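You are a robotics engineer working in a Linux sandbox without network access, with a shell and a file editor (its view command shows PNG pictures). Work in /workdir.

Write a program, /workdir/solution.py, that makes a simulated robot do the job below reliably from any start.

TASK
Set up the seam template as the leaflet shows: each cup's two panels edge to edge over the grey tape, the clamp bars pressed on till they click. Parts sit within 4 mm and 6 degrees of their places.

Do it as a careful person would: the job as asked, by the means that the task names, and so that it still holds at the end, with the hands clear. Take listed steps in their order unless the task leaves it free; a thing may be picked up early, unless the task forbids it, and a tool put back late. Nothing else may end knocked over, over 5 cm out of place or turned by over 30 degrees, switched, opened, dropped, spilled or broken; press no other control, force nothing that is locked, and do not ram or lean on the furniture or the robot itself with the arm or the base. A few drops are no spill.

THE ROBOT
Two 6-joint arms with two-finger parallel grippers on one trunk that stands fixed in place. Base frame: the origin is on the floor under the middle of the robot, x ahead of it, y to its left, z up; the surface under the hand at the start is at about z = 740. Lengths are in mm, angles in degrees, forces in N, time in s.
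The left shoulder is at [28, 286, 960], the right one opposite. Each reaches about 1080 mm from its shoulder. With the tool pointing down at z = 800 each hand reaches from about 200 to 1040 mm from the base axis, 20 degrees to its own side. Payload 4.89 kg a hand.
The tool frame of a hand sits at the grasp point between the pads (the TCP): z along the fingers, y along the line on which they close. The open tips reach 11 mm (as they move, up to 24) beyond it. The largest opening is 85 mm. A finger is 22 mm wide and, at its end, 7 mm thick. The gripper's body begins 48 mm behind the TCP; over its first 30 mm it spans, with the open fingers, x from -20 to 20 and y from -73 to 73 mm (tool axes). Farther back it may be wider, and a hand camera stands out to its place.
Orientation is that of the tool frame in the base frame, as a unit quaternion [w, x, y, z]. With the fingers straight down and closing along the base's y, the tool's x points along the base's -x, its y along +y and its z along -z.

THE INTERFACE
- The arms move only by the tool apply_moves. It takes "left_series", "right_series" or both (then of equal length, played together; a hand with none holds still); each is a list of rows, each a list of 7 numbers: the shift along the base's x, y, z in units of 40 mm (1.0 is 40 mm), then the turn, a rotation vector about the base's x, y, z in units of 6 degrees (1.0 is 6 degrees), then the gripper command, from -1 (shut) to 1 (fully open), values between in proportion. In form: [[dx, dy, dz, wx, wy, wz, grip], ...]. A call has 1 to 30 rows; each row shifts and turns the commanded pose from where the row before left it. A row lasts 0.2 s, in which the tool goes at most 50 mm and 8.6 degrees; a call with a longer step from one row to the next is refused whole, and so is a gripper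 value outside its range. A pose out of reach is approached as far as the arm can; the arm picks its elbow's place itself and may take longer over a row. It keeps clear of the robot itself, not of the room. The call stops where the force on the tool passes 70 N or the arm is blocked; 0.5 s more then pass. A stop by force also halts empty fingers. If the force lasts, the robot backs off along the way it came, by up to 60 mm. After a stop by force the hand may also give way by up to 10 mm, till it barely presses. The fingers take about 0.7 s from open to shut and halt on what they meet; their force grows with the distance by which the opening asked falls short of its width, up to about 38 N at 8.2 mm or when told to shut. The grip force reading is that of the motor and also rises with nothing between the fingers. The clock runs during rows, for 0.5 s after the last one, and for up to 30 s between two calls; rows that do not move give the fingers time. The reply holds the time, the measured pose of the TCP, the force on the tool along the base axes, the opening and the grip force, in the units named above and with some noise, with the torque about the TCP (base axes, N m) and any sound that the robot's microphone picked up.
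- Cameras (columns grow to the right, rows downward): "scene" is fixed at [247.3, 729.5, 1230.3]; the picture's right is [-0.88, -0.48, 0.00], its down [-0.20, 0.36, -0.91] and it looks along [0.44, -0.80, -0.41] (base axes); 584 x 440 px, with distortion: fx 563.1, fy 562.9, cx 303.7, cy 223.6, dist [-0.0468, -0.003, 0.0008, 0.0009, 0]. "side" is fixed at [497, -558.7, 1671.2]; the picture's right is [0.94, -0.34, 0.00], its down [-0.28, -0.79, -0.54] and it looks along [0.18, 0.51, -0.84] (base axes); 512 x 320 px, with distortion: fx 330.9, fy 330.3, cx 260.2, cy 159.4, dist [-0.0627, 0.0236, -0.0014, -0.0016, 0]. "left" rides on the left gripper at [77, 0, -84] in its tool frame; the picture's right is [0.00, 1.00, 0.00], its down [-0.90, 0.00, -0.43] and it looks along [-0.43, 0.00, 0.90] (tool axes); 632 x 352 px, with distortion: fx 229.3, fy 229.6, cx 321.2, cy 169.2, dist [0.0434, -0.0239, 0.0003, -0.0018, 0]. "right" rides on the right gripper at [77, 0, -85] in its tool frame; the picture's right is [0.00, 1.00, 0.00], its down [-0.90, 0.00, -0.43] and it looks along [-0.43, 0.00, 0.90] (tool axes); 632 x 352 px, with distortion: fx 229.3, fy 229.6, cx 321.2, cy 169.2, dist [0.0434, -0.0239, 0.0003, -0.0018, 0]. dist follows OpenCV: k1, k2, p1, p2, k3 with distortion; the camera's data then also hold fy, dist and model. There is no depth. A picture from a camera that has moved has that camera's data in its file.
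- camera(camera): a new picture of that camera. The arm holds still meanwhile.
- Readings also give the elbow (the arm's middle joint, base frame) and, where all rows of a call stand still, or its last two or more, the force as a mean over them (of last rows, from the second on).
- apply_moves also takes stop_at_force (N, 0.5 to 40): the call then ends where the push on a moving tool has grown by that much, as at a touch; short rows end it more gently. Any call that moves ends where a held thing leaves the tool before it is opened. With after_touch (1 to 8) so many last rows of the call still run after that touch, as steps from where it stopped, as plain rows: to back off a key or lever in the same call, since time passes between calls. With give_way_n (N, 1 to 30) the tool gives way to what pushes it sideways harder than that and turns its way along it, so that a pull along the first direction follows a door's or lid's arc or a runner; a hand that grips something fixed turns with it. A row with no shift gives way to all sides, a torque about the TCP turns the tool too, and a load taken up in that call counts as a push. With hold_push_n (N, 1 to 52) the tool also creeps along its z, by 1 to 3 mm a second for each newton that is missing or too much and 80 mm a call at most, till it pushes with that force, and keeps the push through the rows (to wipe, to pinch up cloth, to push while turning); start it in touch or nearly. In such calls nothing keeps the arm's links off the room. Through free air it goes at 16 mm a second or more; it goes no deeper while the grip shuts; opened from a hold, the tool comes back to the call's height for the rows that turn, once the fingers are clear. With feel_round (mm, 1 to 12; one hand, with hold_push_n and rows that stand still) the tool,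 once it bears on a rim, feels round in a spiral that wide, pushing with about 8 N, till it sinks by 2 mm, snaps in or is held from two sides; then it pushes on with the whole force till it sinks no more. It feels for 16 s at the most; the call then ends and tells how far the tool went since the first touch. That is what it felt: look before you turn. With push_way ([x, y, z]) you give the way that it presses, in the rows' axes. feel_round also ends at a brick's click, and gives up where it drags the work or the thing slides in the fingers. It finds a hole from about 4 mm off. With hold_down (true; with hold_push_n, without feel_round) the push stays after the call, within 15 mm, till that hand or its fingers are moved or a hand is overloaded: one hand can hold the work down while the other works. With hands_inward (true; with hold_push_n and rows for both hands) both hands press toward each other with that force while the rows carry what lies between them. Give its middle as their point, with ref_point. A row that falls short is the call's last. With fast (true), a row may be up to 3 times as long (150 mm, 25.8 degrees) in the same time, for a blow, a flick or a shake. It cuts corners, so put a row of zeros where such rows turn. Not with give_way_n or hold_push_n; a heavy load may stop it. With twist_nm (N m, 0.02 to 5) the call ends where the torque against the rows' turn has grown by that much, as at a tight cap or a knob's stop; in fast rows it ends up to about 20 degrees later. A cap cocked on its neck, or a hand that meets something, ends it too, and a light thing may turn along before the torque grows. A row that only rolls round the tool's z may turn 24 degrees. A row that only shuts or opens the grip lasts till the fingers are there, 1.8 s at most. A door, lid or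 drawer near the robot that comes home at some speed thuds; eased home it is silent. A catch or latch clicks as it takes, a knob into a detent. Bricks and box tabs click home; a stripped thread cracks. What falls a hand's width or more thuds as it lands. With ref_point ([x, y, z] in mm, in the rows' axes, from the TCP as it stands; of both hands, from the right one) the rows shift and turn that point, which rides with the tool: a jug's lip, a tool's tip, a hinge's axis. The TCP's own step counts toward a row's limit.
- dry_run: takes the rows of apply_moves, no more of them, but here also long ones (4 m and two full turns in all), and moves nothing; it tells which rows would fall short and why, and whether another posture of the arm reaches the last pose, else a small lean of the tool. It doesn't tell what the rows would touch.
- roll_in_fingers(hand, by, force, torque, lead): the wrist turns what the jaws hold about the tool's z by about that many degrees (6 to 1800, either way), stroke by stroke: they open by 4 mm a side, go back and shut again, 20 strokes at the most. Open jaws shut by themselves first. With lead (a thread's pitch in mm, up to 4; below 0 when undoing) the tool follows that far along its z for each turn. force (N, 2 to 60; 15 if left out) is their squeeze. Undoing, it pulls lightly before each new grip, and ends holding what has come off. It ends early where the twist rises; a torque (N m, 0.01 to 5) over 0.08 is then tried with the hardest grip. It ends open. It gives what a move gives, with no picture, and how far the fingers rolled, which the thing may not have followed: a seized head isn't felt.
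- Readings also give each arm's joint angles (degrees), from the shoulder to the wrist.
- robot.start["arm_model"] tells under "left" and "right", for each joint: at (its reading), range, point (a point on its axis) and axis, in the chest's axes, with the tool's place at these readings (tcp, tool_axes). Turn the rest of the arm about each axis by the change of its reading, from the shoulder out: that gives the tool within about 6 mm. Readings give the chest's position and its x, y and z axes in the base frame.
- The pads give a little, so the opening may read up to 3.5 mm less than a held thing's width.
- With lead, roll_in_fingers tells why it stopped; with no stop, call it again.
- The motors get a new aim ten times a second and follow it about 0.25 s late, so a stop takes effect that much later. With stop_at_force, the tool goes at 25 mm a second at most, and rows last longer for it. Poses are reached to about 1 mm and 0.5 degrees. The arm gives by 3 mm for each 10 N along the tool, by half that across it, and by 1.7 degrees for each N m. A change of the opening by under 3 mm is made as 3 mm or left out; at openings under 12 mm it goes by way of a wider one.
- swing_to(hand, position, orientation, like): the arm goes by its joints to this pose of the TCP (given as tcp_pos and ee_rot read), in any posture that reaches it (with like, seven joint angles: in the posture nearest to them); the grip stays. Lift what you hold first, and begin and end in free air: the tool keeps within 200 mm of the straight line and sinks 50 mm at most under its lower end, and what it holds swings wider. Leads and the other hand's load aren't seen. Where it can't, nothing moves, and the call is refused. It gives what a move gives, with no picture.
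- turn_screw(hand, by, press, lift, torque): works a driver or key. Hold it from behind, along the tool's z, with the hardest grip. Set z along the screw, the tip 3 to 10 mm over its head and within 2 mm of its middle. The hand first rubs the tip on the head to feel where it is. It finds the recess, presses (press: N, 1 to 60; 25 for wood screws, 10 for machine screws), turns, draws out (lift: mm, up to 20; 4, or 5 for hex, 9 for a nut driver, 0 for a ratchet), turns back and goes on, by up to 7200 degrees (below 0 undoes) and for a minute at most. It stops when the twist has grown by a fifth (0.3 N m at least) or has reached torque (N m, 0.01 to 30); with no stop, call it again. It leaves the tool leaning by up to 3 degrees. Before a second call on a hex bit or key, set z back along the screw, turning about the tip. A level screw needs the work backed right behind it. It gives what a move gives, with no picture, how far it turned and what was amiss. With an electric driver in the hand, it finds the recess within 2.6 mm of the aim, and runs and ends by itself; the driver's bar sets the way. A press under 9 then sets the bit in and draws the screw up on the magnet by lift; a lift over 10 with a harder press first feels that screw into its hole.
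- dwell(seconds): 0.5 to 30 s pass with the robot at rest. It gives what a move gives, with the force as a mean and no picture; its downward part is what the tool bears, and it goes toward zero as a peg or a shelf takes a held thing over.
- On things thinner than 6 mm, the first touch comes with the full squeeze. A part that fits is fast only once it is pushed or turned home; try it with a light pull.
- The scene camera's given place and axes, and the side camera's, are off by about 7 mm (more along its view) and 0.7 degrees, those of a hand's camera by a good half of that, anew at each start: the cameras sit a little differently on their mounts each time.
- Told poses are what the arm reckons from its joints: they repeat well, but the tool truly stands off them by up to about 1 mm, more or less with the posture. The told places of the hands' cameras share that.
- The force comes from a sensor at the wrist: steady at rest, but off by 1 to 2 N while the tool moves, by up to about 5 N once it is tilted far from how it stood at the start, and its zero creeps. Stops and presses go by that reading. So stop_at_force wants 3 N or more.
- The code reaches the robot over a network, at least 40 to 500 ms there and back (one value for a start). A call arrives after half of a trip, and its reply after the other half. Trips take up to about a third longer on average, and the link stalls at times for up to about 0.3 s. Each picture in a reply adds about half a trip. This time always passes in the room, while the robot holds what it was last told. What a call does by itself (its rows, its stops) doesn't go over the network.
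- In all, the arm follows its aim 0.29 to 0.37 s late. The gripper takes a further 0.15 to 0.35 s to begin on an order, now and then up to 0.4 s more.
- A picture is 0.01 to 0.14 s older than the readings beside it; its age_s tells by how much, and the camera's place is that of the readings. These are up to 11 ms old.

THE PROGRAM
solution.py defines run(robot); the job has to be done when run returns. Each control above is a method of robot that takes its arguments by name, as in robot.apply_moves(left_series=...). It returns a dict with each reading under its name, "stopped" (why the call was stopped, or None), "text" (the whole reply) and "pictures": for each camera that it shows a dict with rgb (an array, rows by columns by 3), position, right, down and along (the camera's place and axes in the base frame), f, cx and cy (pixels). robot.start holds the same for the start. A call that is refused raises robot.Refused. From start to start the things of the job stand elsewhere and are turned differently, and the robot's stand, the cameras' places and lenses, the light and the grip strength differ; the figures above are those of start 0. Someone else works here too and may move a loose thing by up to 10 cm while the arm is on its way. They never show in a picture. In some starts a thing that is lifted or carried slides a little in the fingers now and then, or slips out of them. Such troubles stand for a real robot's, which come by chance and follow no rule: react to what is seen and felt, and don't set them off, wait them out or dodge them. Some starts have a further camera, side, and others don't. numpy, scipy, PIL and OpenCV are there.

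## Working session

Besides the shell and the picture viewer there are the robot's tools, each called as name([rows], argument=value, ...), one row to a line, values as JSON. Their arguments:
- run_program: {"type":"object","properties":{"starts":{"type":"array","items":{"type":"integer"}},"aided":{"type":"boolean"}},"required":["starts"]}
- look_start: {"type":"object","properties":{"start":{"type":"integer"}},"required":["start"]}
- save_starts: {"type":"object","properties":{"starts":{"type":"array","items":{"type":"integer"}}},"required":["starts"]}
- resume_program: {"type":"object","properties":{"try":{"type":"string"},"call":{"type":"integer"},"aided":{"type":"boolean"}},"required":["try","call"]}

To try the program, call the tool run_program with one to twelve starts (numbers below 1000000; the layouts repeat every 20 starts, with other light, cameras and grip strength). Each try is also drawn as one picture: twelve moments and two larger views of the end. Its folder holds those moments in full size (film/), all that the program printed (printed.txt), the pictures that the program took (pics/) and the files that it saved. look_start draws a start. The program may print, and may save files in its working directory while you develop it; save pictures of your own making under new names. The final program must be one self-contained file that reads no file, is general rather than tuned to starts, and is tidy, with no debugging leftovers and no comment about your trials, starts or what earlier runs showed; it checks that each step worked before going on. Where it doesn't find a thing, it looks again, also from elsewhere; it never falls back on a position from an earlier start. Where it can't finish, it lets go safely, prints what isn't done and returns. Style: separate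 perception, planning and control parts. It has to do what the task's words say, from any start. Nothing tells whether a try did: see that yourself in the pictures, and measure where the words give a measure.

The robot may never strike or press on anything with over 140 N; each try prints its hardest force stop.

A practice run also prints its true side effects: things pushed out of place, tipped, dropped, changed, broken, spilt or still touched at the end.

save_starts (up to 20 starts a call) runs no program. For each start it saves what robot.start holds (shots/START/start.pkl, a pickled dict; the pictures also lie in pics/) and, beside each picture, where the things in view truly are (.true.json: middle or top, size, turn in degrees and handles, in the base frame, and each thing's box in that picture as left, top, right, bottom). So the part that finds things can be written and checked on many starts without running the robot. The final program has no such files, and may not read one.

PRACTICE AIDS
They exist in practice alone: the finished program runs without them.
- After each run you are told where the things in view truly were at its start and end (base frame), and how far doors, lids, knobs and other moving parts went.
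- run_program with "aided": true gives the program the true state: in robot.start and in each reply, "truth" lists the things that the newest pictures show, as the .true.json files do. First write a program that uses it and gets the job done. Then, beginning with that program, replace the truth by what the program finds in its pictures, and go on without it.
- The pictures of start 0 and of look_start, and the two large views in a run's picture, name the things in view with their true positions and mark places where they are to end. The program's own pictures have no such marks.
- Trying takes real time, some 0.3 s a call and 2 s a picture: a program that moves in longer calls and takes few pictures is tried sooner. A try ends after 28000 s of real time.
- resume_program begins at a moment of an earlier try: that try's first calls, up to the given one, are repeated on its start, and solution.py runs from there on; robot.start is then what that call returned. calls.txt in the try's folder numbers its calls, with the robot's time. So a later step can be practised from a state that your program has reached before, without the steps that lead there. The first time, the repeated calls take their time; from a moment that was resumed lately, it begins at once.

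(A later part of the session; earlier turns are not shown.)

```bash
cd /workdir && cat src/b_perception.py
```

```text
# ======================================================================================
# Perception
# ======================================================================================

Edges = namedtuple("Edges", "view points pixels normals tried")
Fit = namedtuple("Fit", "pose support count edges")

GOOD_FIT = 0.75
FEWEST_MARKS = 60

# How far a fit may take a pose: along x, y and z, then about them.
ON_A_LEVEL = (20, 20, 0.02, 0.01, 0.01, 10)
ANYHOW = (20, 20, 6, 4, 4, 10)
IN_THE_FINGERS = (8, 1, 1.5, 0.3, 2, 1.5)


class Camera:
    """A hand's camera: its told place on the tool, the error of that, and its white."""

    def __init__(self, picture, tool):
        self.mount = inv(tool) @ told_pose(picture)
        self.correction = np.eye(4)
        self.white = np.full(3, np.percentile(picture["rgb"], 95))


def told_pose(picture):
    pose = np.eye(4)
    axes = np.column_stack([picture[name] for name in ("right", "down", "along")])
    pose[:3, :3] = Rotation.from_matrix(axes).as_matrix()
    pose[:3, 3] = picture["position"]
    return pose


class View:
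    """One picture of a hand's camera, scaled so that the template's plate is white."""

    MAX_RADIUS = 1.35

    def __init__(self, picture, camera, gap):
        self.picture, self.camera = picture, camera
        self.told = told_pose(picture)
        self.pose = self.told @ camera.correction
        self.tool = self.told @ inv(camera.mount)
        self.rgb = (picture["rgb"] / camera.white).astype(np.float32)
        self.gap, self.fingers = gap, fingers_at(self.tool, gap)

    def project(self, points, pose=None):
        """Pixels of the points; those outside the lens's good circle fall far off the picture."""
        local = carry(inv(self.pose if pose is None else pose), points)
        depth = np.maximum(local[..., 2], 1e-3)
        x, y = local[..., 0] / depth, local[..., 1] / depth
        k1, k2, p1, p2, k3 = self.picture.get("dist", np.zeros(5))
        r2 = np.minimum(x * x + y * y, 1.2 * self.MAX_RADIUS ** 2)
        gain = 1 + r2 * (k1 + r2 * (k2 + r2 * k3))
        u = x * gain + 2 * p1 * x * y + p2 * (r2 + 2 * x * x)
        v = y * gain + 2 * p2 * x * y + p1 * (r2 + 2 * y * y)
        f = self.picture["f"]
        return np.stack([f * u + self.picture["cx"],
                         self.picture.get("fy", f) * v + self.picture["cy"]], -1)

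    def entry(self, solids, points, margin):
        """Where the lines of sight to the points first meet one of the solids (1: at the point)."""
        first = np.full(points.shape[:-1], np.inf)
        for prism, pose in solids:
            back = inv(pose)
            eye = carry(back, self.pose[:3, 3])
            first = np.minimum(first, prism.entry(eye, carry(back, points), margin))
        return first

    def shows(self, points):
        """Which points lie in the picture and clear of the fingers."""
        local = carry(inv(self.pose), points)
        pixels = self.project(points)
        height, width = self.rgb.shape[:2]
        shown = norm(local[..., :2], axis=-1) < self.MAX_RADIUS * local[..., 2]
        shown &= ((pixels > 4) & (pixels < (width - 5, height - 5))).all(-1)
        shown[shown] = np.isinf(self.entry(self.fingers, points[shown], 0.7))
        return shown

    def sample(self, image, pixels):
        grid = np.float32(pixels.reshape(len(pixels), -1, 2))
        values = cv2.remap(image, grid, None, cv2.INTER_CUBIC, borderMode=cv2.BORDER_REPLICATE)
        return values.reshape(pixels.shape[:-1] + image.shape[2:])

    def plan(self, height, cell, radius):
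        """The picture laid onto a level plane: the cells' places, colours and which are shown."""
        eye, along = self.pose[:3, 3], self.pose[:3, 2]
        middle = eye + along * (height - eye[2]) / along[2]
        steps = np.arange(-radius, radius, cell)
        x, y = np.meshgrid(middle[0] + steps, middle[1] + steps)
        places = np.stack([x, y, np.full_like(x, height)], -1)
        smooth = cv2.GaussianBlur(self.rgb, (0, 0), 0.8)
        return places, self.sample(smooth, self.project(places)), self.shows(places)


def picture_normals(view, pose, points, tangents, outward):
    """Pixels of edge points, and the unit normals of the edges there, pointing outward."""
    pixels = view.project(carry(pose, points))
    run = view.project(carry(pose, points + 0.1 * tangents)) - pixels
    normals = run[:, ::-1] * (1, -1) / (norm(run, axis=1)[:, None] + 1e-9)
    side = ((view.project(carry(pose, points + 0.1 * outward)) - pixels) * normals).sum(1)
    return pixels, normals * np.where(side < 0, -1, 1)[:, None]


PROFILE_STEP = 0.25


def profiles(view, image, pixels, normals, reach):
    """The image's values across each edge, and their offsets in pixels."""
    offsets = np.arange(-reach - 3, reach + 3.01, PROFILE_STEP)
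    across = pixels[:, None] + normals[:, None] * offsets[:, None]
    run = (normals[:, ::-1] * (1, -1))[:, None]
    return np.mean([view.sample(image, across + k * run) for k in (-1, 0, 1)], 0), offsets


def nearest_peaks(response, allowed, offsets, reach, floor):
    """The offset of each row's best allowed peak, near ones preferred, and which rows have one."""
    before, here, after = response[:, :-2], response[:, 1:-1], response[:, 2:]
    offsets = offsets[1:-1]
    peak = (here >= before) & (here > after) & (here > floor) & (np.abs(offsets) <= reach)
    peak &= np.broadcast_to(allowed, response.shape)[:, 1:-1]
    best = np.where(peak, here * (1 - 0.6 * (offsets / reach) ** 2), -1).argmax(1)
    at = np.arange(len(best)), best
    curve = np.minimum(before[at] - 2 * here[at] + after[at], -1e-9)
    return offsets[best] + PROFILE_STEP * 0.5 * (before[at] - after[at]) / curve, peak[at]


def slope(values, sigma, order=1):
    return gaussian_filter1d(values, sigma / PROFILE_STEP, 1, order) / PROFILE_STEP ** order


def misfit(edges, pose, camera_pose=None):
    pixels = edges.view.project(carry(pose, edges.points), camera_pose)
    return ((pixels - edges.pixels) * edges.normals).sum(1)


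def solve(residuals, start, slack, scale):
    """Robust least squares on pixel residuals; each unknown is held near 0 within its slack."""
    x = np.array(start, float)
    spring = (0.5 / np.asarray(slack, float)) ** 2
    for _ in range(5):
        r = residuals(x)
        jacobian = np.column_stack([(residuals(x + d) - r) / 0.01 for d in 0.01 * np.eye(len(x))])
        weighted = jacobian / (1 + (r / scale) ** 2)[:, None] ** 2
        x -= np.linalg.solve(weighted.T @ jacobian + np.diag(spring), weighted.T @ r + spring * x)
    return x


def fit_pose(find_edges, views, guess, slack, reaches):
    """Move a model from the guess until its edges lie on those in the views."""
    step, pose = np.zeros(6), guess
    for reach in reaches:
        found = [find_edges(view, pose, reach) for view in views]
        if sum(len(edges.points) for edges in found) < 12:
            return Fit(pose, 0.0, sum(edges.tried for edges in found), found)

        def residuals(x):
            return np.concatenate([misfit(edges, guess @ small_move(x)) for edges in found])

        step = solve(residuals, step, slack, 0.6 * reach)
        pose = guess @ small_move(step)
    tried = sum(edges.tried for edges in found)
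    return Fit(pose, (np.abs(residuals(step)) < 1.0).sum() / tried, tried, found)


def best_match(image, draw, yaws):
    """Correlate the image with draw(yaw) for each yaw; give the best score, cell and yaw."""
    results = []
    for yaw in yaws:
        score = cv2.filter2D(image, -1, draw(yaw), borderType=cv2.BORDER_CONSTANT)
        results.append((score.max(), np.unravel_index(score.argmax(), score.shape), yaw))
    return max(results, key=lambda result: result[0])


def draw_outline(canvas, outline, yaw, cell, value):
    """Fill an outline, turned by yaw about the canvas's middle."""
    turned = carry(frame(yaw=yaw), np.c_[outline, np.zeros(len(outline))])[:, :2]
    corners = np.int32(np.round((turned / cell + len(canvas) // 2) * 16))
    return cv2.fillConvexPoly(canvas, corners, value, shift=4)


# ---- The template ---------------------------------------------------------------------


@lru_cache(maxsize=None)
def template_marks():
    """Points on the print and the border: places, tangents (bright side on the right), lines."""
    marks = []
    for cup in CUPS.values():
        outline = PRINTED_OUTLINE + (0, cup)
        marks += [(a, b, True) for a, b in zip(outline, np.roll(outline, -1, 0))]
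        marks += [((88, cup + TAPE_HALF_WIDTH), (-88, cup + TAPE_HALF_WIDTH), False),
                  ((-88, cup - TAPE_HALF_WIDTH), (88, cup - TAPE_HALF_WIDTH), False)]
    marks += [((-90, -195), (-90, 195), False), ((-90, 195), (90, 195), False),
              ((90, -195), (-90, -195), False)]
    points, tangents, is_line = [], [], []
    for start, end, line in marks:
        row = along_line((*start, 0), (*end, 0), 3.0, 2.0)
        run = np.subtract((*end, 0), (*start, 0))
        if line or run[0] == 0:
            row = row[np.abs(row[:, 1:2] - list(CUPS.values())).min(1) > TAPE_HALF_WIDTH + 2]
        points.append(row)
        tangents += [run / norm(run)] * len(row)
        is_line += [line] * len(row)
    return np.vstack(points), np.array(tangents), np.array(is_line)


def fit_template(views, guess, solids, slack, reaches=(6, 3, 1.5)):
    """Fit the template to the views, leaving out what the solids cover."""
    marks, tangents, is_line = template_marks()

    def find_edges(view, pose, reach):
        places = carry(pose, marks)
        free = view.shows(places)
        free[free] = np.isinf(view.entry(solids, places[free], 3.0))
        if not free.any():
            return Edges(view, marks[free], np.zeros((0, 2)), np.zeros((0, 2)), 0)
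        bright_side = np.cross(tangents[free], (0, 0, 1))
        pixels, normals = picture_normals(view, pose, marks[free], tangents[free], bright_side)
        values, offsets = profiles(view, view.rgb[..., 1:].mean(2), pixels, normals, reach)
        response = np.where(is_line[free, None], slope(values, 1.0, 2), slope(values, 0.7))
        shift, found = nearest_peaks(response / values.max(1)[:, None], True, offsets, reach, 0.02)
        pixels = pixels + normals * shift[:, None]
        return Edges(view, marks[free][found], pixels[found], normals[found], free.sum())

    return fit_pose(find_edges, views, guess, slack, reaches)


def search_template(view, height, solids=(), yaws=range(0, 180, 3)):
    """Look all over a view for the template: a bright plate with three tapes. Give the best fit."""
    cell = 3.0
    places, rgb, shown = view.plan(height, cell, 480)
    light = np.log(np.maximum(rgb[..., 1:].mean(2), 0.05))
    weight = np.float32(shown)

    def band(image, sigma):
        return (cv2.GaussianBlur(image * weight, (0, 0), sigma)
                / (cv2.GaussianBlur(weight, (0, 0), sigma) + 1e-3))

    contrast = np.clip(band(light, 0.6) - band(light, 5), -0.15, 0.15) * weight

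    def draw(yaw):
        canvas = np.zeros((161, 161), np.float32)
        draw_outline(canvas, PLATE.outline, yaw, cell, 1.0)
        for cup in CUPS.values():
            draw_outline(canvas, rectangle(-90, 90, cup - 5, cup + 5), yaw, cell, -0.5)
        return canvas - cv2.GaussianBlur(canvas, (0, 0), 5)

    _, at, yaw = best_match(contrast, draw, yaws)
    fits = [fit_template([view], frame(*places[at], yaw + turn), solids, ANYHOW, (8, 5, 3, 1.5))
            for turn in (0, 180)]
    return max(fits, key=lambda fit: fit.support)


def refind_template(view, guess, solids, slack):
    """Fit the template at the guess, else near it, else wherever the view shows it."""
    for x, y in sorted(product((0, -9, 9), repeat=2), key=norm):
        fit = fit_template([view], guess @ frame(x, y), solids, slack, (8, 5, 3, 1.5))
        if fit.count < FEWEST_MARKS:
            return None
        if fit.support >= GOOD_FIT:
            return fit
    fit = search_template(view, guess[2, 3], solids)
    fit = fit_template([view], frame(*fit.pose[:2, 3], guess[2, 3], yaw_of(fit.pose)), solids, slack)
    return fit if fit.support >= GOOD_FIT and fit.count >= 2 * FEWEST_MARKS else None


def plate_colour(fits):
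    """The colour, as the camera gives it, of the bare plate in these fits of the template."""
    x, y = np.meshgrid(np.arange(-60, 61, 10), np.arange(-185, 186, 10))
    colours = []
    for fit in fits:
        view = fit.edges[0].view
        places = carry(fit.pose, np.c_[x.ravel(), y.ravel(), np.zeros(x.size)])
        colours.append(view.sample(view.picture["rgb"], view.project(places[view.shows(places)])))
    colours = np.vstack(colours).astype(float)
    brightness = colours.mean(1)
    plain = brightness >= np.percentile(brightness, 25)
    tinted = plain & (colours.max(1) <= max(250, np.percentile(colours[plain].max(1), 10)))
    return np.median((colours / brightness[:, None])[tinted], 0) * np.median(brightness[plain])


def is_bare(fit, spot):
    """Whether the view of this fit shows nothing but the template round a spot on it."""
    view = fit.edges[0].view
    places = carry(fit.pose @ spot, [(x, y, 0) for x in range(-16, 17, 2) for y in range(-12, 13, 2)])
    colours = view.sample(view.picture["rgb"], view.project(places)) / view.camera.white
    return all(colour_mask(colours, colour).mean() < 0.15 for colour in EDGE_RULES)


def fit_mount(fits, height):
    """From fits of the template in several views: the camera's correction, the template's pose
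    and the median misfit. The template's height is known; that settles the camera's."""
    first = fits[0].pose
    guess = frame(first[0, 3], first[1, 3], height, yaw_of(first))
    found = [fit.edges[0] for fit in fits]

    def residuals(x):
        pose = guess @ small_move([x[6], x[7], 0, 0, 0, x[8]])
        return np.concatenate([misfit(edges, pose, edges.view.told @ small_move(x))
                               for edges in found])

    x = np.zeros(9)
    for scale in (20, 5, 1.5):
        x = solve(residuals, x, (4, 4, 4, 0.4, 0.4, 0.4, 50, 50, 10), scale)
    pose = guess @ small_move([x[6], x[7], 0, 0, 0, x[8]])
    return small_move(x), pose, np.percentile(np.abs(residuals(x)), 85)


# ---- Panels and bars ------------------------------------------------------------------

# For each colour: a mix of red, green and blue that falls at a part's edge, the least that it
# is inside the edge, the most that it is outside, and whether the sides look like the top.
EdgeRule = namedtuple("EdgeRule", "mix inside outside with_sides")
EDGE_RULES = {"black": EdgeRule((-1 / 3, -1 / 3, -1 / 3), -0.28, 0.0, True),
              "beige": EdgeRule((1, 0, -1), 0.14, 1.0, False),
              "pink": EdgeRule((1, -1, 0), 0.13, 1.0, False),
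              "blue": EdgeRule((-0.5, -0.5, 1), 0.06, 0.07, True)}


def colour_mask(rgb, colour):
    """Which of these white-balanced colours are the named one."""
    red, green, blue = np.moveaxis(np.maximum(rgb, 0) + 0.02, -1, 0)
    if colour == "blue":
        return (blue > 1.45 * red) & (blue > 1.2 * green) & (blue > red + 0.1)
    if colour == "pink":
        return (red > 0.3) & (red > 1.22 * green) & (blue > 0.94 * green)
    if colour == "beige":
        return (red > 0.3) & (red > 1.06 * green) & (blue < 0.9 * green)
    return (green < 0.32) & (2 * green < red + blue + 0.012) & (np.abs(blue - red) < 0.07)


def face_shares(view, part, pose, solids):
    """The share of the part's top that the view shows, and the share of that with its colour."""
    prism = part.shape.prisms[-1]
    middle = prism.corners.mean(0)
    places = carry(pose, np.vstack([middle + k * (prism.points - middle) for k in (0.3, 0.65)]))
    seen = view.shows(places) & (view.entry(solids, places, 0.0) > 1)
    if not seen.any():
        return 0.0, 0.0
    colours = view.sample(cv2.blur(view.rgb, (3, 3)), view.project(places[seen]))
    return seen.mean(), colour_mask(colours, part.colour).mean()


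@lru_cache(maxsize=None)
def top_face(prism):
    return Prism(prism.outline, prism.top - 0.1, prism.top)


def silhouette(prisms, eye):
    """The edge points that bound these prisms as seen from the eye: places, tangents, outward."""
    rims = []
    for prism in prisms:
        rim = prism.rim(eye)
        outer = np.ones(len(rim[0]), bool)
        for other in prisms:
            if other is not prism:
                outer &= np.isinf(other.entry(eye, rim[0], 0.2))
        rims.append([column[outer] for column in rim])
    return [np.vstack(column) for column in zip(*rims)]


def fit_part(views, part, guess, others, slack, reaches=(6, 3, 1.5)):
    """Fit a part's outline, leaving out where other parts hide it or look like it."""
    rule = EDGE_RULES[part.colour]
    prisms = part.shape.prisms if rule.with_sides else [top_face(part.shape.prisms[0])]
    solids = [solid for other in others for solid in other.solids()]
    alike = [solid for other in others if other.colour == part.colour for solid in other.solids()]
    images = {view: view.rgb @ np.float32(rule.mix) for view in views}

    def find_edges(view, pose, reach):
        points, tangents, outward = silhouette(prisms, carry(inv(pose), view.pose[:3, 3]))
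        places = carry(pose, points)
        free = view.shows(places) & (view.entry(solids, places, 0.0) > 0.995)
        free &= np.isinf(view.entry(alike, places, 2.0))
        if not free.any():
            return Edges(view, points[free], np.zeros((0, 2)), np.zeros((0, 2)), 0)
        pixels, normals = picture_normals(view, pose, points[free], tangents[free], outward[free])
        values, offsets = profiles(view, images[view], pixels, normals, reach)
        level, aside = slope(values, 0.7, 0), round(2.5 / PROFILE_STEP)
        likely = (np.roll(level, aside, 1) > rule.inside) & (np.roll(level, -aside, 1) < rule.outside)
        shift, found = nearest_peaks(-slope(values, 0.7), likely, offsets, reach, 0.015)
        pixels = pixels + normals * shift[:, None]
        return Edges(view, points[free][found], pixels[found], normals[found], free.sum())

    fit = fit_pose(find_edges, views, guess, slack, reaches)
    if fit.count < 25 or face_shares(views[0], part, fit.pose, solids)[1] < 0.6:
        return fit._replace(support=0.0)
    return fit


def search_part(view, part, others, height):
    """Guesses of the part's pose from a view, the likeliest first, leaving out the known parts."""
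    cell = 2.0
    places, rgb, shown = view.plan(height + 5, cell, min(1.6 * (view.pose[2, 3] - height), 420))
    marked = colour_mask(rgb, part.colour) & shown
    solids = [solid for other in others for solid in other.solids()]
    shown[marked] = np.isinf(view.entry(solids, places[marked], 3.0))
    evidence = np.float32(np.where(marked, 1, -1) * shown)
    outline = part.shape.prisms[0].outline
    size = 2 * int(np.abs(outline).max() / cell + 8) + 1

    @lru_cache(maxsize=None)
    def draw(yaw):
        inside = draw_outline(np.zeros((size, size), np.float32), outline, yaw, cell, 1.0)
        ring = cv2.dilate(inside, np.ones((11, 11))) - cv2.dilate(inside, np.ones((3, 3)))
        return 0.5 * (inside / inside.sum() - ring / ring.sum())

    yaws = range(0, 180, 4) if part.shape is BAR else range(0, 360, 5)
    for _ in range(3):
        if (evidence > 0).sum() * cell ** 2 < 0.4 * cv2.contourArea(np.float32(outline)):
            return
        score, at, yaw = best_match(evidence, draw, yaws)
        if score < 0.45:
            return
        guess = frame(*places[at][:2], height, yaw)
        yield guess
        taken = part.shape.prisms[0].distance(carry(inv(guess), places) * (1, 1, 0)) < 3
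        evidence[taken] = 0


# ---- The scene ------------------------------------------------------------------------


class Scene:
    """What is known of the template and the loose parts, brought up to date by each view."""

    def __init__(self):
        self.template = None
        self.pairs = {colour: (Part(WIDE, colour), Part(SLIM, colour)) for colour in CUPS}
        self.bars = [Part(BAR, "blue") for _ in SEATS]
        self.parts = [panel for pair in self.pairs.values() for panel in pair] + self.bars

    def others(self, part=None):
        return [other for other in self.parts if other.pose is not None and other is not part]

    def on_template(self, part):
        """The part's pose in the template's frame."""
        return inv(self.template) @ part.pose

    def update(self, view):
        self.track_template(view)
        doubtful = {part: part.pose for part in self.others() if not self.track(view, part)}
        for part in doubtful:
            part.pose = None
        fruitless = set()
        for part in self.parts:
            kind = part.shape.name, part.colour
            if part.pose is None and kind not in fruitless and not self.search(view, part):
                fruitless.add(kind)
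        for part, pose in doubtful.items():
            if part.pose is None and self.shares(view, part, pose)[1] > 0.7:
                part.pose = pose

    def shares(self, view, part, pose):
        return face_shares(view, part, pose, [s for p in self.others(part) for s in p.solids()])

    def track_template(self, view):
        """Refit the template; what lies on it goes along."""
        solids = [solid for part in self.others() for solid in part.solids()]
        fit = refind_template(view, self.template, solids, ON_A_LEVEL)
        if fit is None:
            return
        pose = frame(*fit.pose[:2, 3], self.template[2, 3], yaw_of(fit.pose))
        for part in self.others():
            over_it = PLATE.distance(carry(inv(self.template), part.middle()) * (1, 1, 0)) <= 0
            if over_it and not part.held:
                part.pose = pose @ self.on_template(part)
        self.template = pose

    def track(self, view, part):
        """Follow a part that has shifted a little. False if the view speaks against its place."""
        if part.held or part.clamped or self.shares(view, part, part.pose)[0] < 0.65:
            return True
        fit = fit_part([view], part, part.pose, self.others(part), ON_A_LEVEL)
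        if fit.support >= GOOD_FIT and not is_near(fit.pose, part.pose, 2.5, 2.5):
            part.pose = fit.pose
        return fit.support >= GOOD_FIT

    def search(self, view, part):
        height = self.template[2, 3] - (BOARD_THICKNESS if part.shape is BAR else 0)
        for guess in search_part(view, part, self.others(), height):
            fit = self.locate([view], part, guess)
            if fit.support >= GOOD_FIT and view.shows(part.corners(fit.pose)).mean() >= 0.7:
                part.pose = fit.pose
                return True
        return False

    def locate(self, views, part, guess):
        """Fit a part: level on one of the known surfaces, unless it fits much better otherwise."""
        others = self.others(part)
        free = fit_part(views, part, guess, others, ANYHOW, (9, 6, 4, 2.5, 1.5))
        levels = self.template[2, 3] + np.array([-2 * BOARD_THICKNESS, -BOARD_THICKNESS, 0,
                                                 PIN_SHOULDER])
        fits = [fit_part(views, part, frame(*free.pose[:2, 3], level, yaw_of(free.pose)), others,
                         ON_A_LEVEL) for level in levels if abs(level - free.pose[2, 3]) < 5]
        level = max(fits, key=lambda fit: fit.support, default=free)
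        return level if level.support >= free.support - 0.08 else free

    def locate_held(self, view, part):
        """Fit a part in the fingers, where it may have slid or swung; None if it isn't there."""
        for slide, swing in sorted(product((0, -8, 8), (0, -9, 9, -18, 18)), key=norm):
            pivot = view.tool @ frame(z=tip_reach(view.gap) - 3)
            guess = pivot @ frame(x=slide, pitch=swing) @ inv(pivot) @ part.pose
            fit = fit_part([view], part, guess, self.others(part), IN_THE_FINGERS, (8, 5, 3, 1.5))
            if fit.support >= GOOD_FIT:
                return fit.pose
        return None
```

```bash
cd /workdir && cat src/c_planning.py src/d_control.py
```

```text
# ======================================================================================
# Planning
# ======================================================================================

# A grip is the tool's pose in the part's frame. Goals are poses in the template's frame.
Plan = namedtuple("Plan", "cost arm grip opening goal")

TOOL_LENGTH = 242.0
WRIST_REACH = (250.0, 905.0)
WRIST_TURN = 120.0
OPENING_MARGINS = (16.0, 10.0, 6.0)
RELEASE_MARGIN = 5.0
LEAST_ROOM = 0.5

# The wide panel is laid a little over the seam's line and the slim one a finger's width off.
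# Pushed to its place, the slim one then takes the wide one along, which shuts the seam.
LEAD, STAND_OFF = 2.0, 14.0
PUSHER = frame(8, -40, 1.8, -4.8) @ frame(0, -FINGER_THICKNESS, tip_reach(0)) @ FINGERS_DOWN


def tool_over(place, height, yaw=0.0):
    """The tool pointing straight down at this height over a pose."""
    return frame(*place[:2, 3], place[2, 3] + height, yaw) @ FINGERS_DOWN


def reach_of(arm, tool):
    wrist = carry(tool, (0, 0, -TOOL_LENGTH))
    return norm(wrist[:2] - arm.base[:2])


def can_reach(arm, tool):
    return (WRIST_REACH[0] <= reach_of(arm, tool) <= WRIST_REACH[1]
            and abs(yaw_of(tool @ FINGERS_DOWN)) <= WRIST_TURN)


def clear_height(scene):
    """The height from which on things may be moved about."""
    return max([scene.template[2, 3] + 19] + [part.corners()[:, 2].max() for part in scene.others()
                                              if not part.held]) + 7


def room_for(scene, solids, part):
    """How much room the solids have beside what stands higher than their lowest point, and the
    part that leaves them the least (None for the template). The given part doesn't count."""
    corners = corners_of(solids)
    low, high = corners.min(0), corners.max(0)
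    things = [(other, solid) for other in scene.others(part) for solid in other.solids()]
    things += [(None, (PIN, scene.template @ place)) for place in PIN_PLACES]
    things += [(None, (PLATE, scene.template))]
    least, culprit = 20.0, None
    for owner, solid in things:
        box = corners_of([solid])
        if box[:, 2].max() > low[2] + 1.5 and (box.max(0) > low - 20).all() and (box.min(0) < high + 20).all():
            room = clearance(solids, [solid])
            if room < least:
                least, culprit = room, owner
    return least, culprit


def grips_of(shape):
    height = shape.tip + tip_reach(shape.width)
    return [(frame(x, y, height, turn) @ FINGERS_DOWN, rank)
            for rank, (x, y) in enumerate(shape.grips) for turn in (0, 180)]


def room_to_pick(scene, part, tool):
    """The widest opening that leaves the fingers room, that room and who limits it."""
    for margin in OPENING_MARGINS:
        opening = part.shape.width + margin
        room, culprit = room_for(scene, fingers_at(tool, opening)[:4], part)
        if room >= margin / 4:
            break
    return opening, min(room, margin / 2), culprit


def room_to_place(scene, part, pose, grip):
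    solids = fingers_at(pose @ grip, part.shape.width + RELEASE_MARGIN)[:4]
    if part.shape is not BAR:
        solids = solids + part.solids(pose)
    return room_for(scene, solids, part)


def plan_direct(scene, arms, part, start, goal):
    """The best way for one hand to take the part from the start to the goal, or None."""
    goals = [goal, goal @ frame(yaw=180)] if part.shape is BAR else [goal]
    plans = []
    for (grip, rank), goal in product(grips_of(part.shape), goals):
        pick, place = start @ grip, scene.template @ goal @ grip
        able = [arm for arm in arms if can_reach(arm, pick) and can_reach(arm, place)]
        if not able:
            continue
        opening, room, _ = room_to_pick(scene, part, pick)
        if min(room, room_to_place(scene, part, scene.template @ goal, grip)[0]) < LEAST_ROOM:
            continue
        turn = abs(yaw_of(pick @ FINGERS_DOWN)) + abs(yaw_of(place @ FINGERS_DOWN))
        cost = 30 * rank - 40 * min(room, 5) + 0.3 * turn + 0.3 * norm(pick[:3, 3] - place[:3, 3])
        plans += [Plan(cost + reach_of(arm, pick) + reach_of(arm, place), arm, grip, opening, goal)
                  for arm in able]
    return min(plans, key=lambda plan: plan.cost, default=None)


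def free_spots(scene, part, near):
    """Goals where the part can be set down for a while, those next to the given one first."""
    spots = [frame(x, y, -BOARD_THICKNESS, yaw)
             for x in range(-205, -110, 15) for y in range(-140, 141, 35) for yaw in (90, -90)]
    if part.shape is not BAR:
        spots += [frame(0, y, 0, yaw) for y in range(-130, 131, 13) for yaw in (0, 90, -90)]
    spots.sort(key=lambda spot: norm(spot[:2, 3] - near[:2, 3]) + abs(yaw_of(spot)))
    for spot in spots:
        solids = part.solids(scene.template @ spot)
        on_board = carry(spot, part.corners(np.eye(4)))[:, 0].min() > -BOARD_REACH + 5
        if on_board and room_for(scene, solids, part)[0] > 14:
            yield spot


def plan_transfer(scene, arms, part, goal):
    """The next carry toward the goal: straight there, else to a spot from which that works."""
    plan = plan_direct(scene, arms, part, part.pose, goal)
    if plan is not None or obstruction(scene, part, goal) is not None:
        return plan
    for spot in free_spots(scene, part, goal):
        plan = plan_direct(scene, arms, part, part.pose, spot)
        if plan and plan_direct(scene, arms, part, scene.template @ spot, goal):
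            return plan
    return None


def obstruction(scene, part, goal):
    """What keeps the part from being picked or placed: (where, which part), or None."""
    grips = [grip for grip, _ in grips_of(part.shape)]
    room, culprit = max((room_to_pick(scene, part, part.pose @ grip)[1:] for grip in grips),
                        key=lambda result: result[0])
    if room < LEAST_ROOM:
        return "pick", culprit
    room, culprit = max((room_to_place(scene, part, scene.template @ goal, grip) for grip in grips),
                        key=lambda result: result[0])
    return ("place", culprit) if room < LEAST_ROOM else None


def offset_in_cup(scene, panel):
    """How a panel lies on its cup: along the seam, across it, turned; inf if not flat on it."""
    if panel.pose is not None:
        pose = frame(y=-CUPS[panel.colour]) @ scene.on_template(panel)
        if abs(pose[2, 3]) < 2.5 and tilt_of(pose) < 2.5:
            return np.array([pose[0, 3], pose[1, 3], yaw_of(pose)])
    return np.full(3, np.inf)


def lies_within(scene, panel, along, across, turn):
    x, y, yaw = offset_in_cup(scene, panel)
    return abs(x) <= along and across[0] <= y <= across[1] and abs(yaw) <= turn


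def seam_gap(scene, colour):
    """The gap between a cup's two panels where it is widest."""
    wide, slim = scene.pairs[colour]
    return carry(inv(slim.pose) @ wide.pose, [(-58, 0, 0), (58, 0, 0)])[:, 1].max()


def is_laid(scene, colour):
    return (all(lies_within(scene, panel, 2.5, (-2.5, 2.5), 3.0) for panel in scene.pairs[colour])
            and seam_gap(scene, colour) <= 1.5)


def bar_on(scene, seat):
    """The bar that is clamped on this seat, or None."""
    return next((bar for bar in scene.bars
                 if bar.clamped and norm(scene.on_template(bar)[:3, 3] - seat[:3, 3]) < 10), None)


def lookouts(scene, near=None):
    """Poses of the tool from which to look for things: round the given pose, then all over."""
    poses = []
    if near is not None:
        spot = frame(*near[:2, 3], scene.template[2, 3])
        poses += [tool_over(spot, 130), tool_over(frame(x=-70) @ spot, 170)]
    for y, x in product((0, 220, -220, 420, -420), (-170, -20, -300)):
        poses.append(tool_over(scene.template @ frame(x, y), 170))
    return poses


# ======================================================================================
# Control
# ======================================================================================

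# Paces are in mm a row.
TRAVEL, CARRY, APPROACH, CREEP = 45.0, 25.0, 5.0, 1.0
TOUCH, BUMP = 3.5, 6.0
PRESSES = (22.0, 32.0, 40.0)
ARM_STIFFNESS = 1.9
PANEL_SQUEEZE = 5.0


class Mishap(Exception):
    """A step did not work out."""


def numbers_of(tool):
    upright = Rotation.from_matrix((tool @ FINGERS_DOWN)[:3, :3])
    return np.r_[tool[:3, 3], upright.as_euler("ZYX", degrees=True)]


class Arm:
    """One arm with its gripper and camera."""

    def __init__(self, robot, side):
        self.robot, self.side = robot, side
        self.sign = 1 if side == "left" else -1
        start = robot.start
        self.base = np.add(start["chest position"], start["arm_model"][side]["point"][0])
        self.read(start)
        self.camera = Camera(start["pictures"][side], self.pose)
        self.opening = FULL_OPENING
        self.heard = ""
        self.part = self.hold = self.origin = self.held_gap = None

    def read(self, reply):
        w, x, y, z = reply[self.side + "_ee_rot"]
        self.pose = frame(*reply[self.side + "_tcp_pos"])
        self.pose[:3, :3] = Rotation.from_quat([x, y, z, w]).as_matrix()
        self.gap = reply[self.side + "_finger_gap"]
        self.push = reply[self.side + "_ft_force"][2]

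    def view(self):
        return View(self.robot.camera(camera=self.side)["pictures"][self.side], self.camera, self.gap)

    def play(self, steps, guard=None):
        """Run steps (shift, rotation vector). With a guard, tell whether a touch ended them."""
        grip = 2 * self.opening / FULL_OPENING - 1
        rows = [[float(value) for value in (*step[:3] / 40, *step[3:] / 6, grip)] for step in steps]
        options = {"stop_at_force": guard} if guard else {}
        for first in range(0, len(rows), 30):
            try:
                reply = self.robot.apply_moves(**{self.side + "_series": rows[first:first + 30]},
                                               **options)
            except self.robot.Refused as refusal:
                raise Mishap(f"a move of the {self.side} arm was refused: {refusal}")
            self.read(reply)
            self.heard += str(reply.get("heard", ""))
            if self.part is not None:
                self.part.pose = self.pose @ self.hold
                if self.gap < self.held_gap - 3:
                    raise Mishap(f"the {self.part} has left the fingers")
            if reply["stopped"]:
                if not guard or "force" not in reply["stopped"]:
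                    raise Mishap(reply["stopped"])
                return True
        return False

    def move(self, target, pace, guard=None):
        """Go straight to the pose. With a guard, tell whether a touch ended the move."""
        start, end = numbers_of(self.pose), numbers_of(target)
        count = int(max(norm(end[:3] - start[:3]) / pace, norm(end[3:] - start[3:]) / 7)) + 1
        shares = np.linspace(0, 1, count + 1)
        if pace > APPROACH:
            shares = np.r_[0, shares[1] / 3, shares[1:-1], 1 - shares[1] / 3, 1]
        poses = [frame(*(start + share * (end - start))) for share in shares]
        steps = [np.r_[b[:3, 3] - a[:3, 3], turn_between(a, b)] for a, b in zip(poses, poses[1:])]
        return self.play(steps + [np.zeros(6)], guard)

    def settle(self, target, tolerance=0.45):
        """Correct what the arm's friction has left of the way to the pose."""
        for _ in range(3):
            if norm(self.pose[:2, 3] - target[:2, 3]) <= tolerance:
                return
            self.move(target, APPROACH)

    def set_opening(self, opening):
        self.opening = opening
        self.play([np.zeros(6)] * 3)

    def lowest(self, tool):
        """The height of the lowest point of the fingers and what they hold, at this pose."""
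        solids = fingers_at(tool, min(self.gap, self.opening))[:2]
        if self.part is not None:
            solids = solids + self.part.solids(tool @ self.hold)
        return corners_of(solids)[:, 2].min()

    def above(self, tool, height):
        return raised(tool, max(0.0, height - self.lowest(tool)))

    def travel(self, target, height, opening=None):
        """Go to the pose, or as near over it as keeps everything above this height."""
        if self.lowest(self.pose) < height - 2:
            self.move(self.above(self.pose, height), 12.0)
        if opening is not None:
            self.opening = opening
        self.move(self.above(target, height), TRAVEL if self.part is None else CARRY)

    def lower(self, target, beyond):
        """Come down along the tool to the pose, and at most so far beyond it, till something is
        touched. Tell how far short of the pose the tool has ended."""
        close = target @ frame(z=-4)
        if not self.move(close, APPROACH, BUMP):
            self.settle(close)
            self.move(target @ frame(z=beyond), CREEP, TOUCH)
        return (inv(self.pose) @ target)[2, 3]

    def feel_height(self, tool, depth):
        """The height of what the shut fingers meet, going down from this pose."""
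        self.opening = 0.0
        self.move(tool, TRAVEL)
        if not self.move(raised(tool, -depth), 1.5, TOUCH):
            raise Mishap("the fingers met nothing")
        height = self.pose[2, 3] - tip_reach(0)
        self.move(tool, 12.0)
        return height

    def grasp(self, part, grip):
        """Come down from over the part and close on it."""
        tool, width = part.pose @ grip, part.shape.width
        short = self.lower(tool, 0.0)
        if short > (5.0 if part.shape is BAR else 1.5):
            raise Mishap(f"the fingers met something on the way to the {part}")
        self.set_opening(0.0 if part.shape is BAR else width - PANEL_SQUEEZE)
        if abs(self.gap - width) > 2.5:
            raise Mishap(f"the fingers did not close on the {part}")
        self.part, self.origin, self.held_gap, part.held = part, self.pose, self.gap, True
        self.hold = frame(z=short) @ inv(grip)

    def lift(self, height):
        if self.move(self.above(self.pose, height), APPROACH, BUMP):
            raise Mishap(f"the {self.part} is caught")

    def forget_part(self):
        if self.part is not None:
            self.part.held = False
        self.part = self.hold = None

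    def release(self, margin=RELEASE_MARGIN):
        self.forget_part()
        self.set_opening(min(self.gap + margin, FULL_OPENING))

    def press(self):
        """Press the held bar down, harder each time, till it clicks. Tell whether it did."""
        self.heard = ""
        for force in PRESSES:
            depth = force / ARM_STIFFNESS + 6
            if not self.move(raised(self.pose, -depth), 1.5, force):
                self.ease_off()
            if any(sound in self.heard for sound in ("snap", "click")):
                return True
        return False

    def ease_off(self):
        for _ in range(3):
            if self.push < TOUCH:
                return
            rise = self.push / ARM_STIFFNESS
            self.play([np.array([0, 0, rise / 4, 0, 0, 0])] * 4)

    def shove(self, start, end):
        """Bring the shut fingers down at the start, slide them to the end and back off."""
        if self.lower(start, 0.0) > 1.0:
            raise Mishap("the fingers met something on the way down to push")
        blocked = self.move(end, 1.5, BUMP)
        self.settle(end)
        self.move(start, APPROACH)
        if blocked:
            raise Mishap("the push was blocked")
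```

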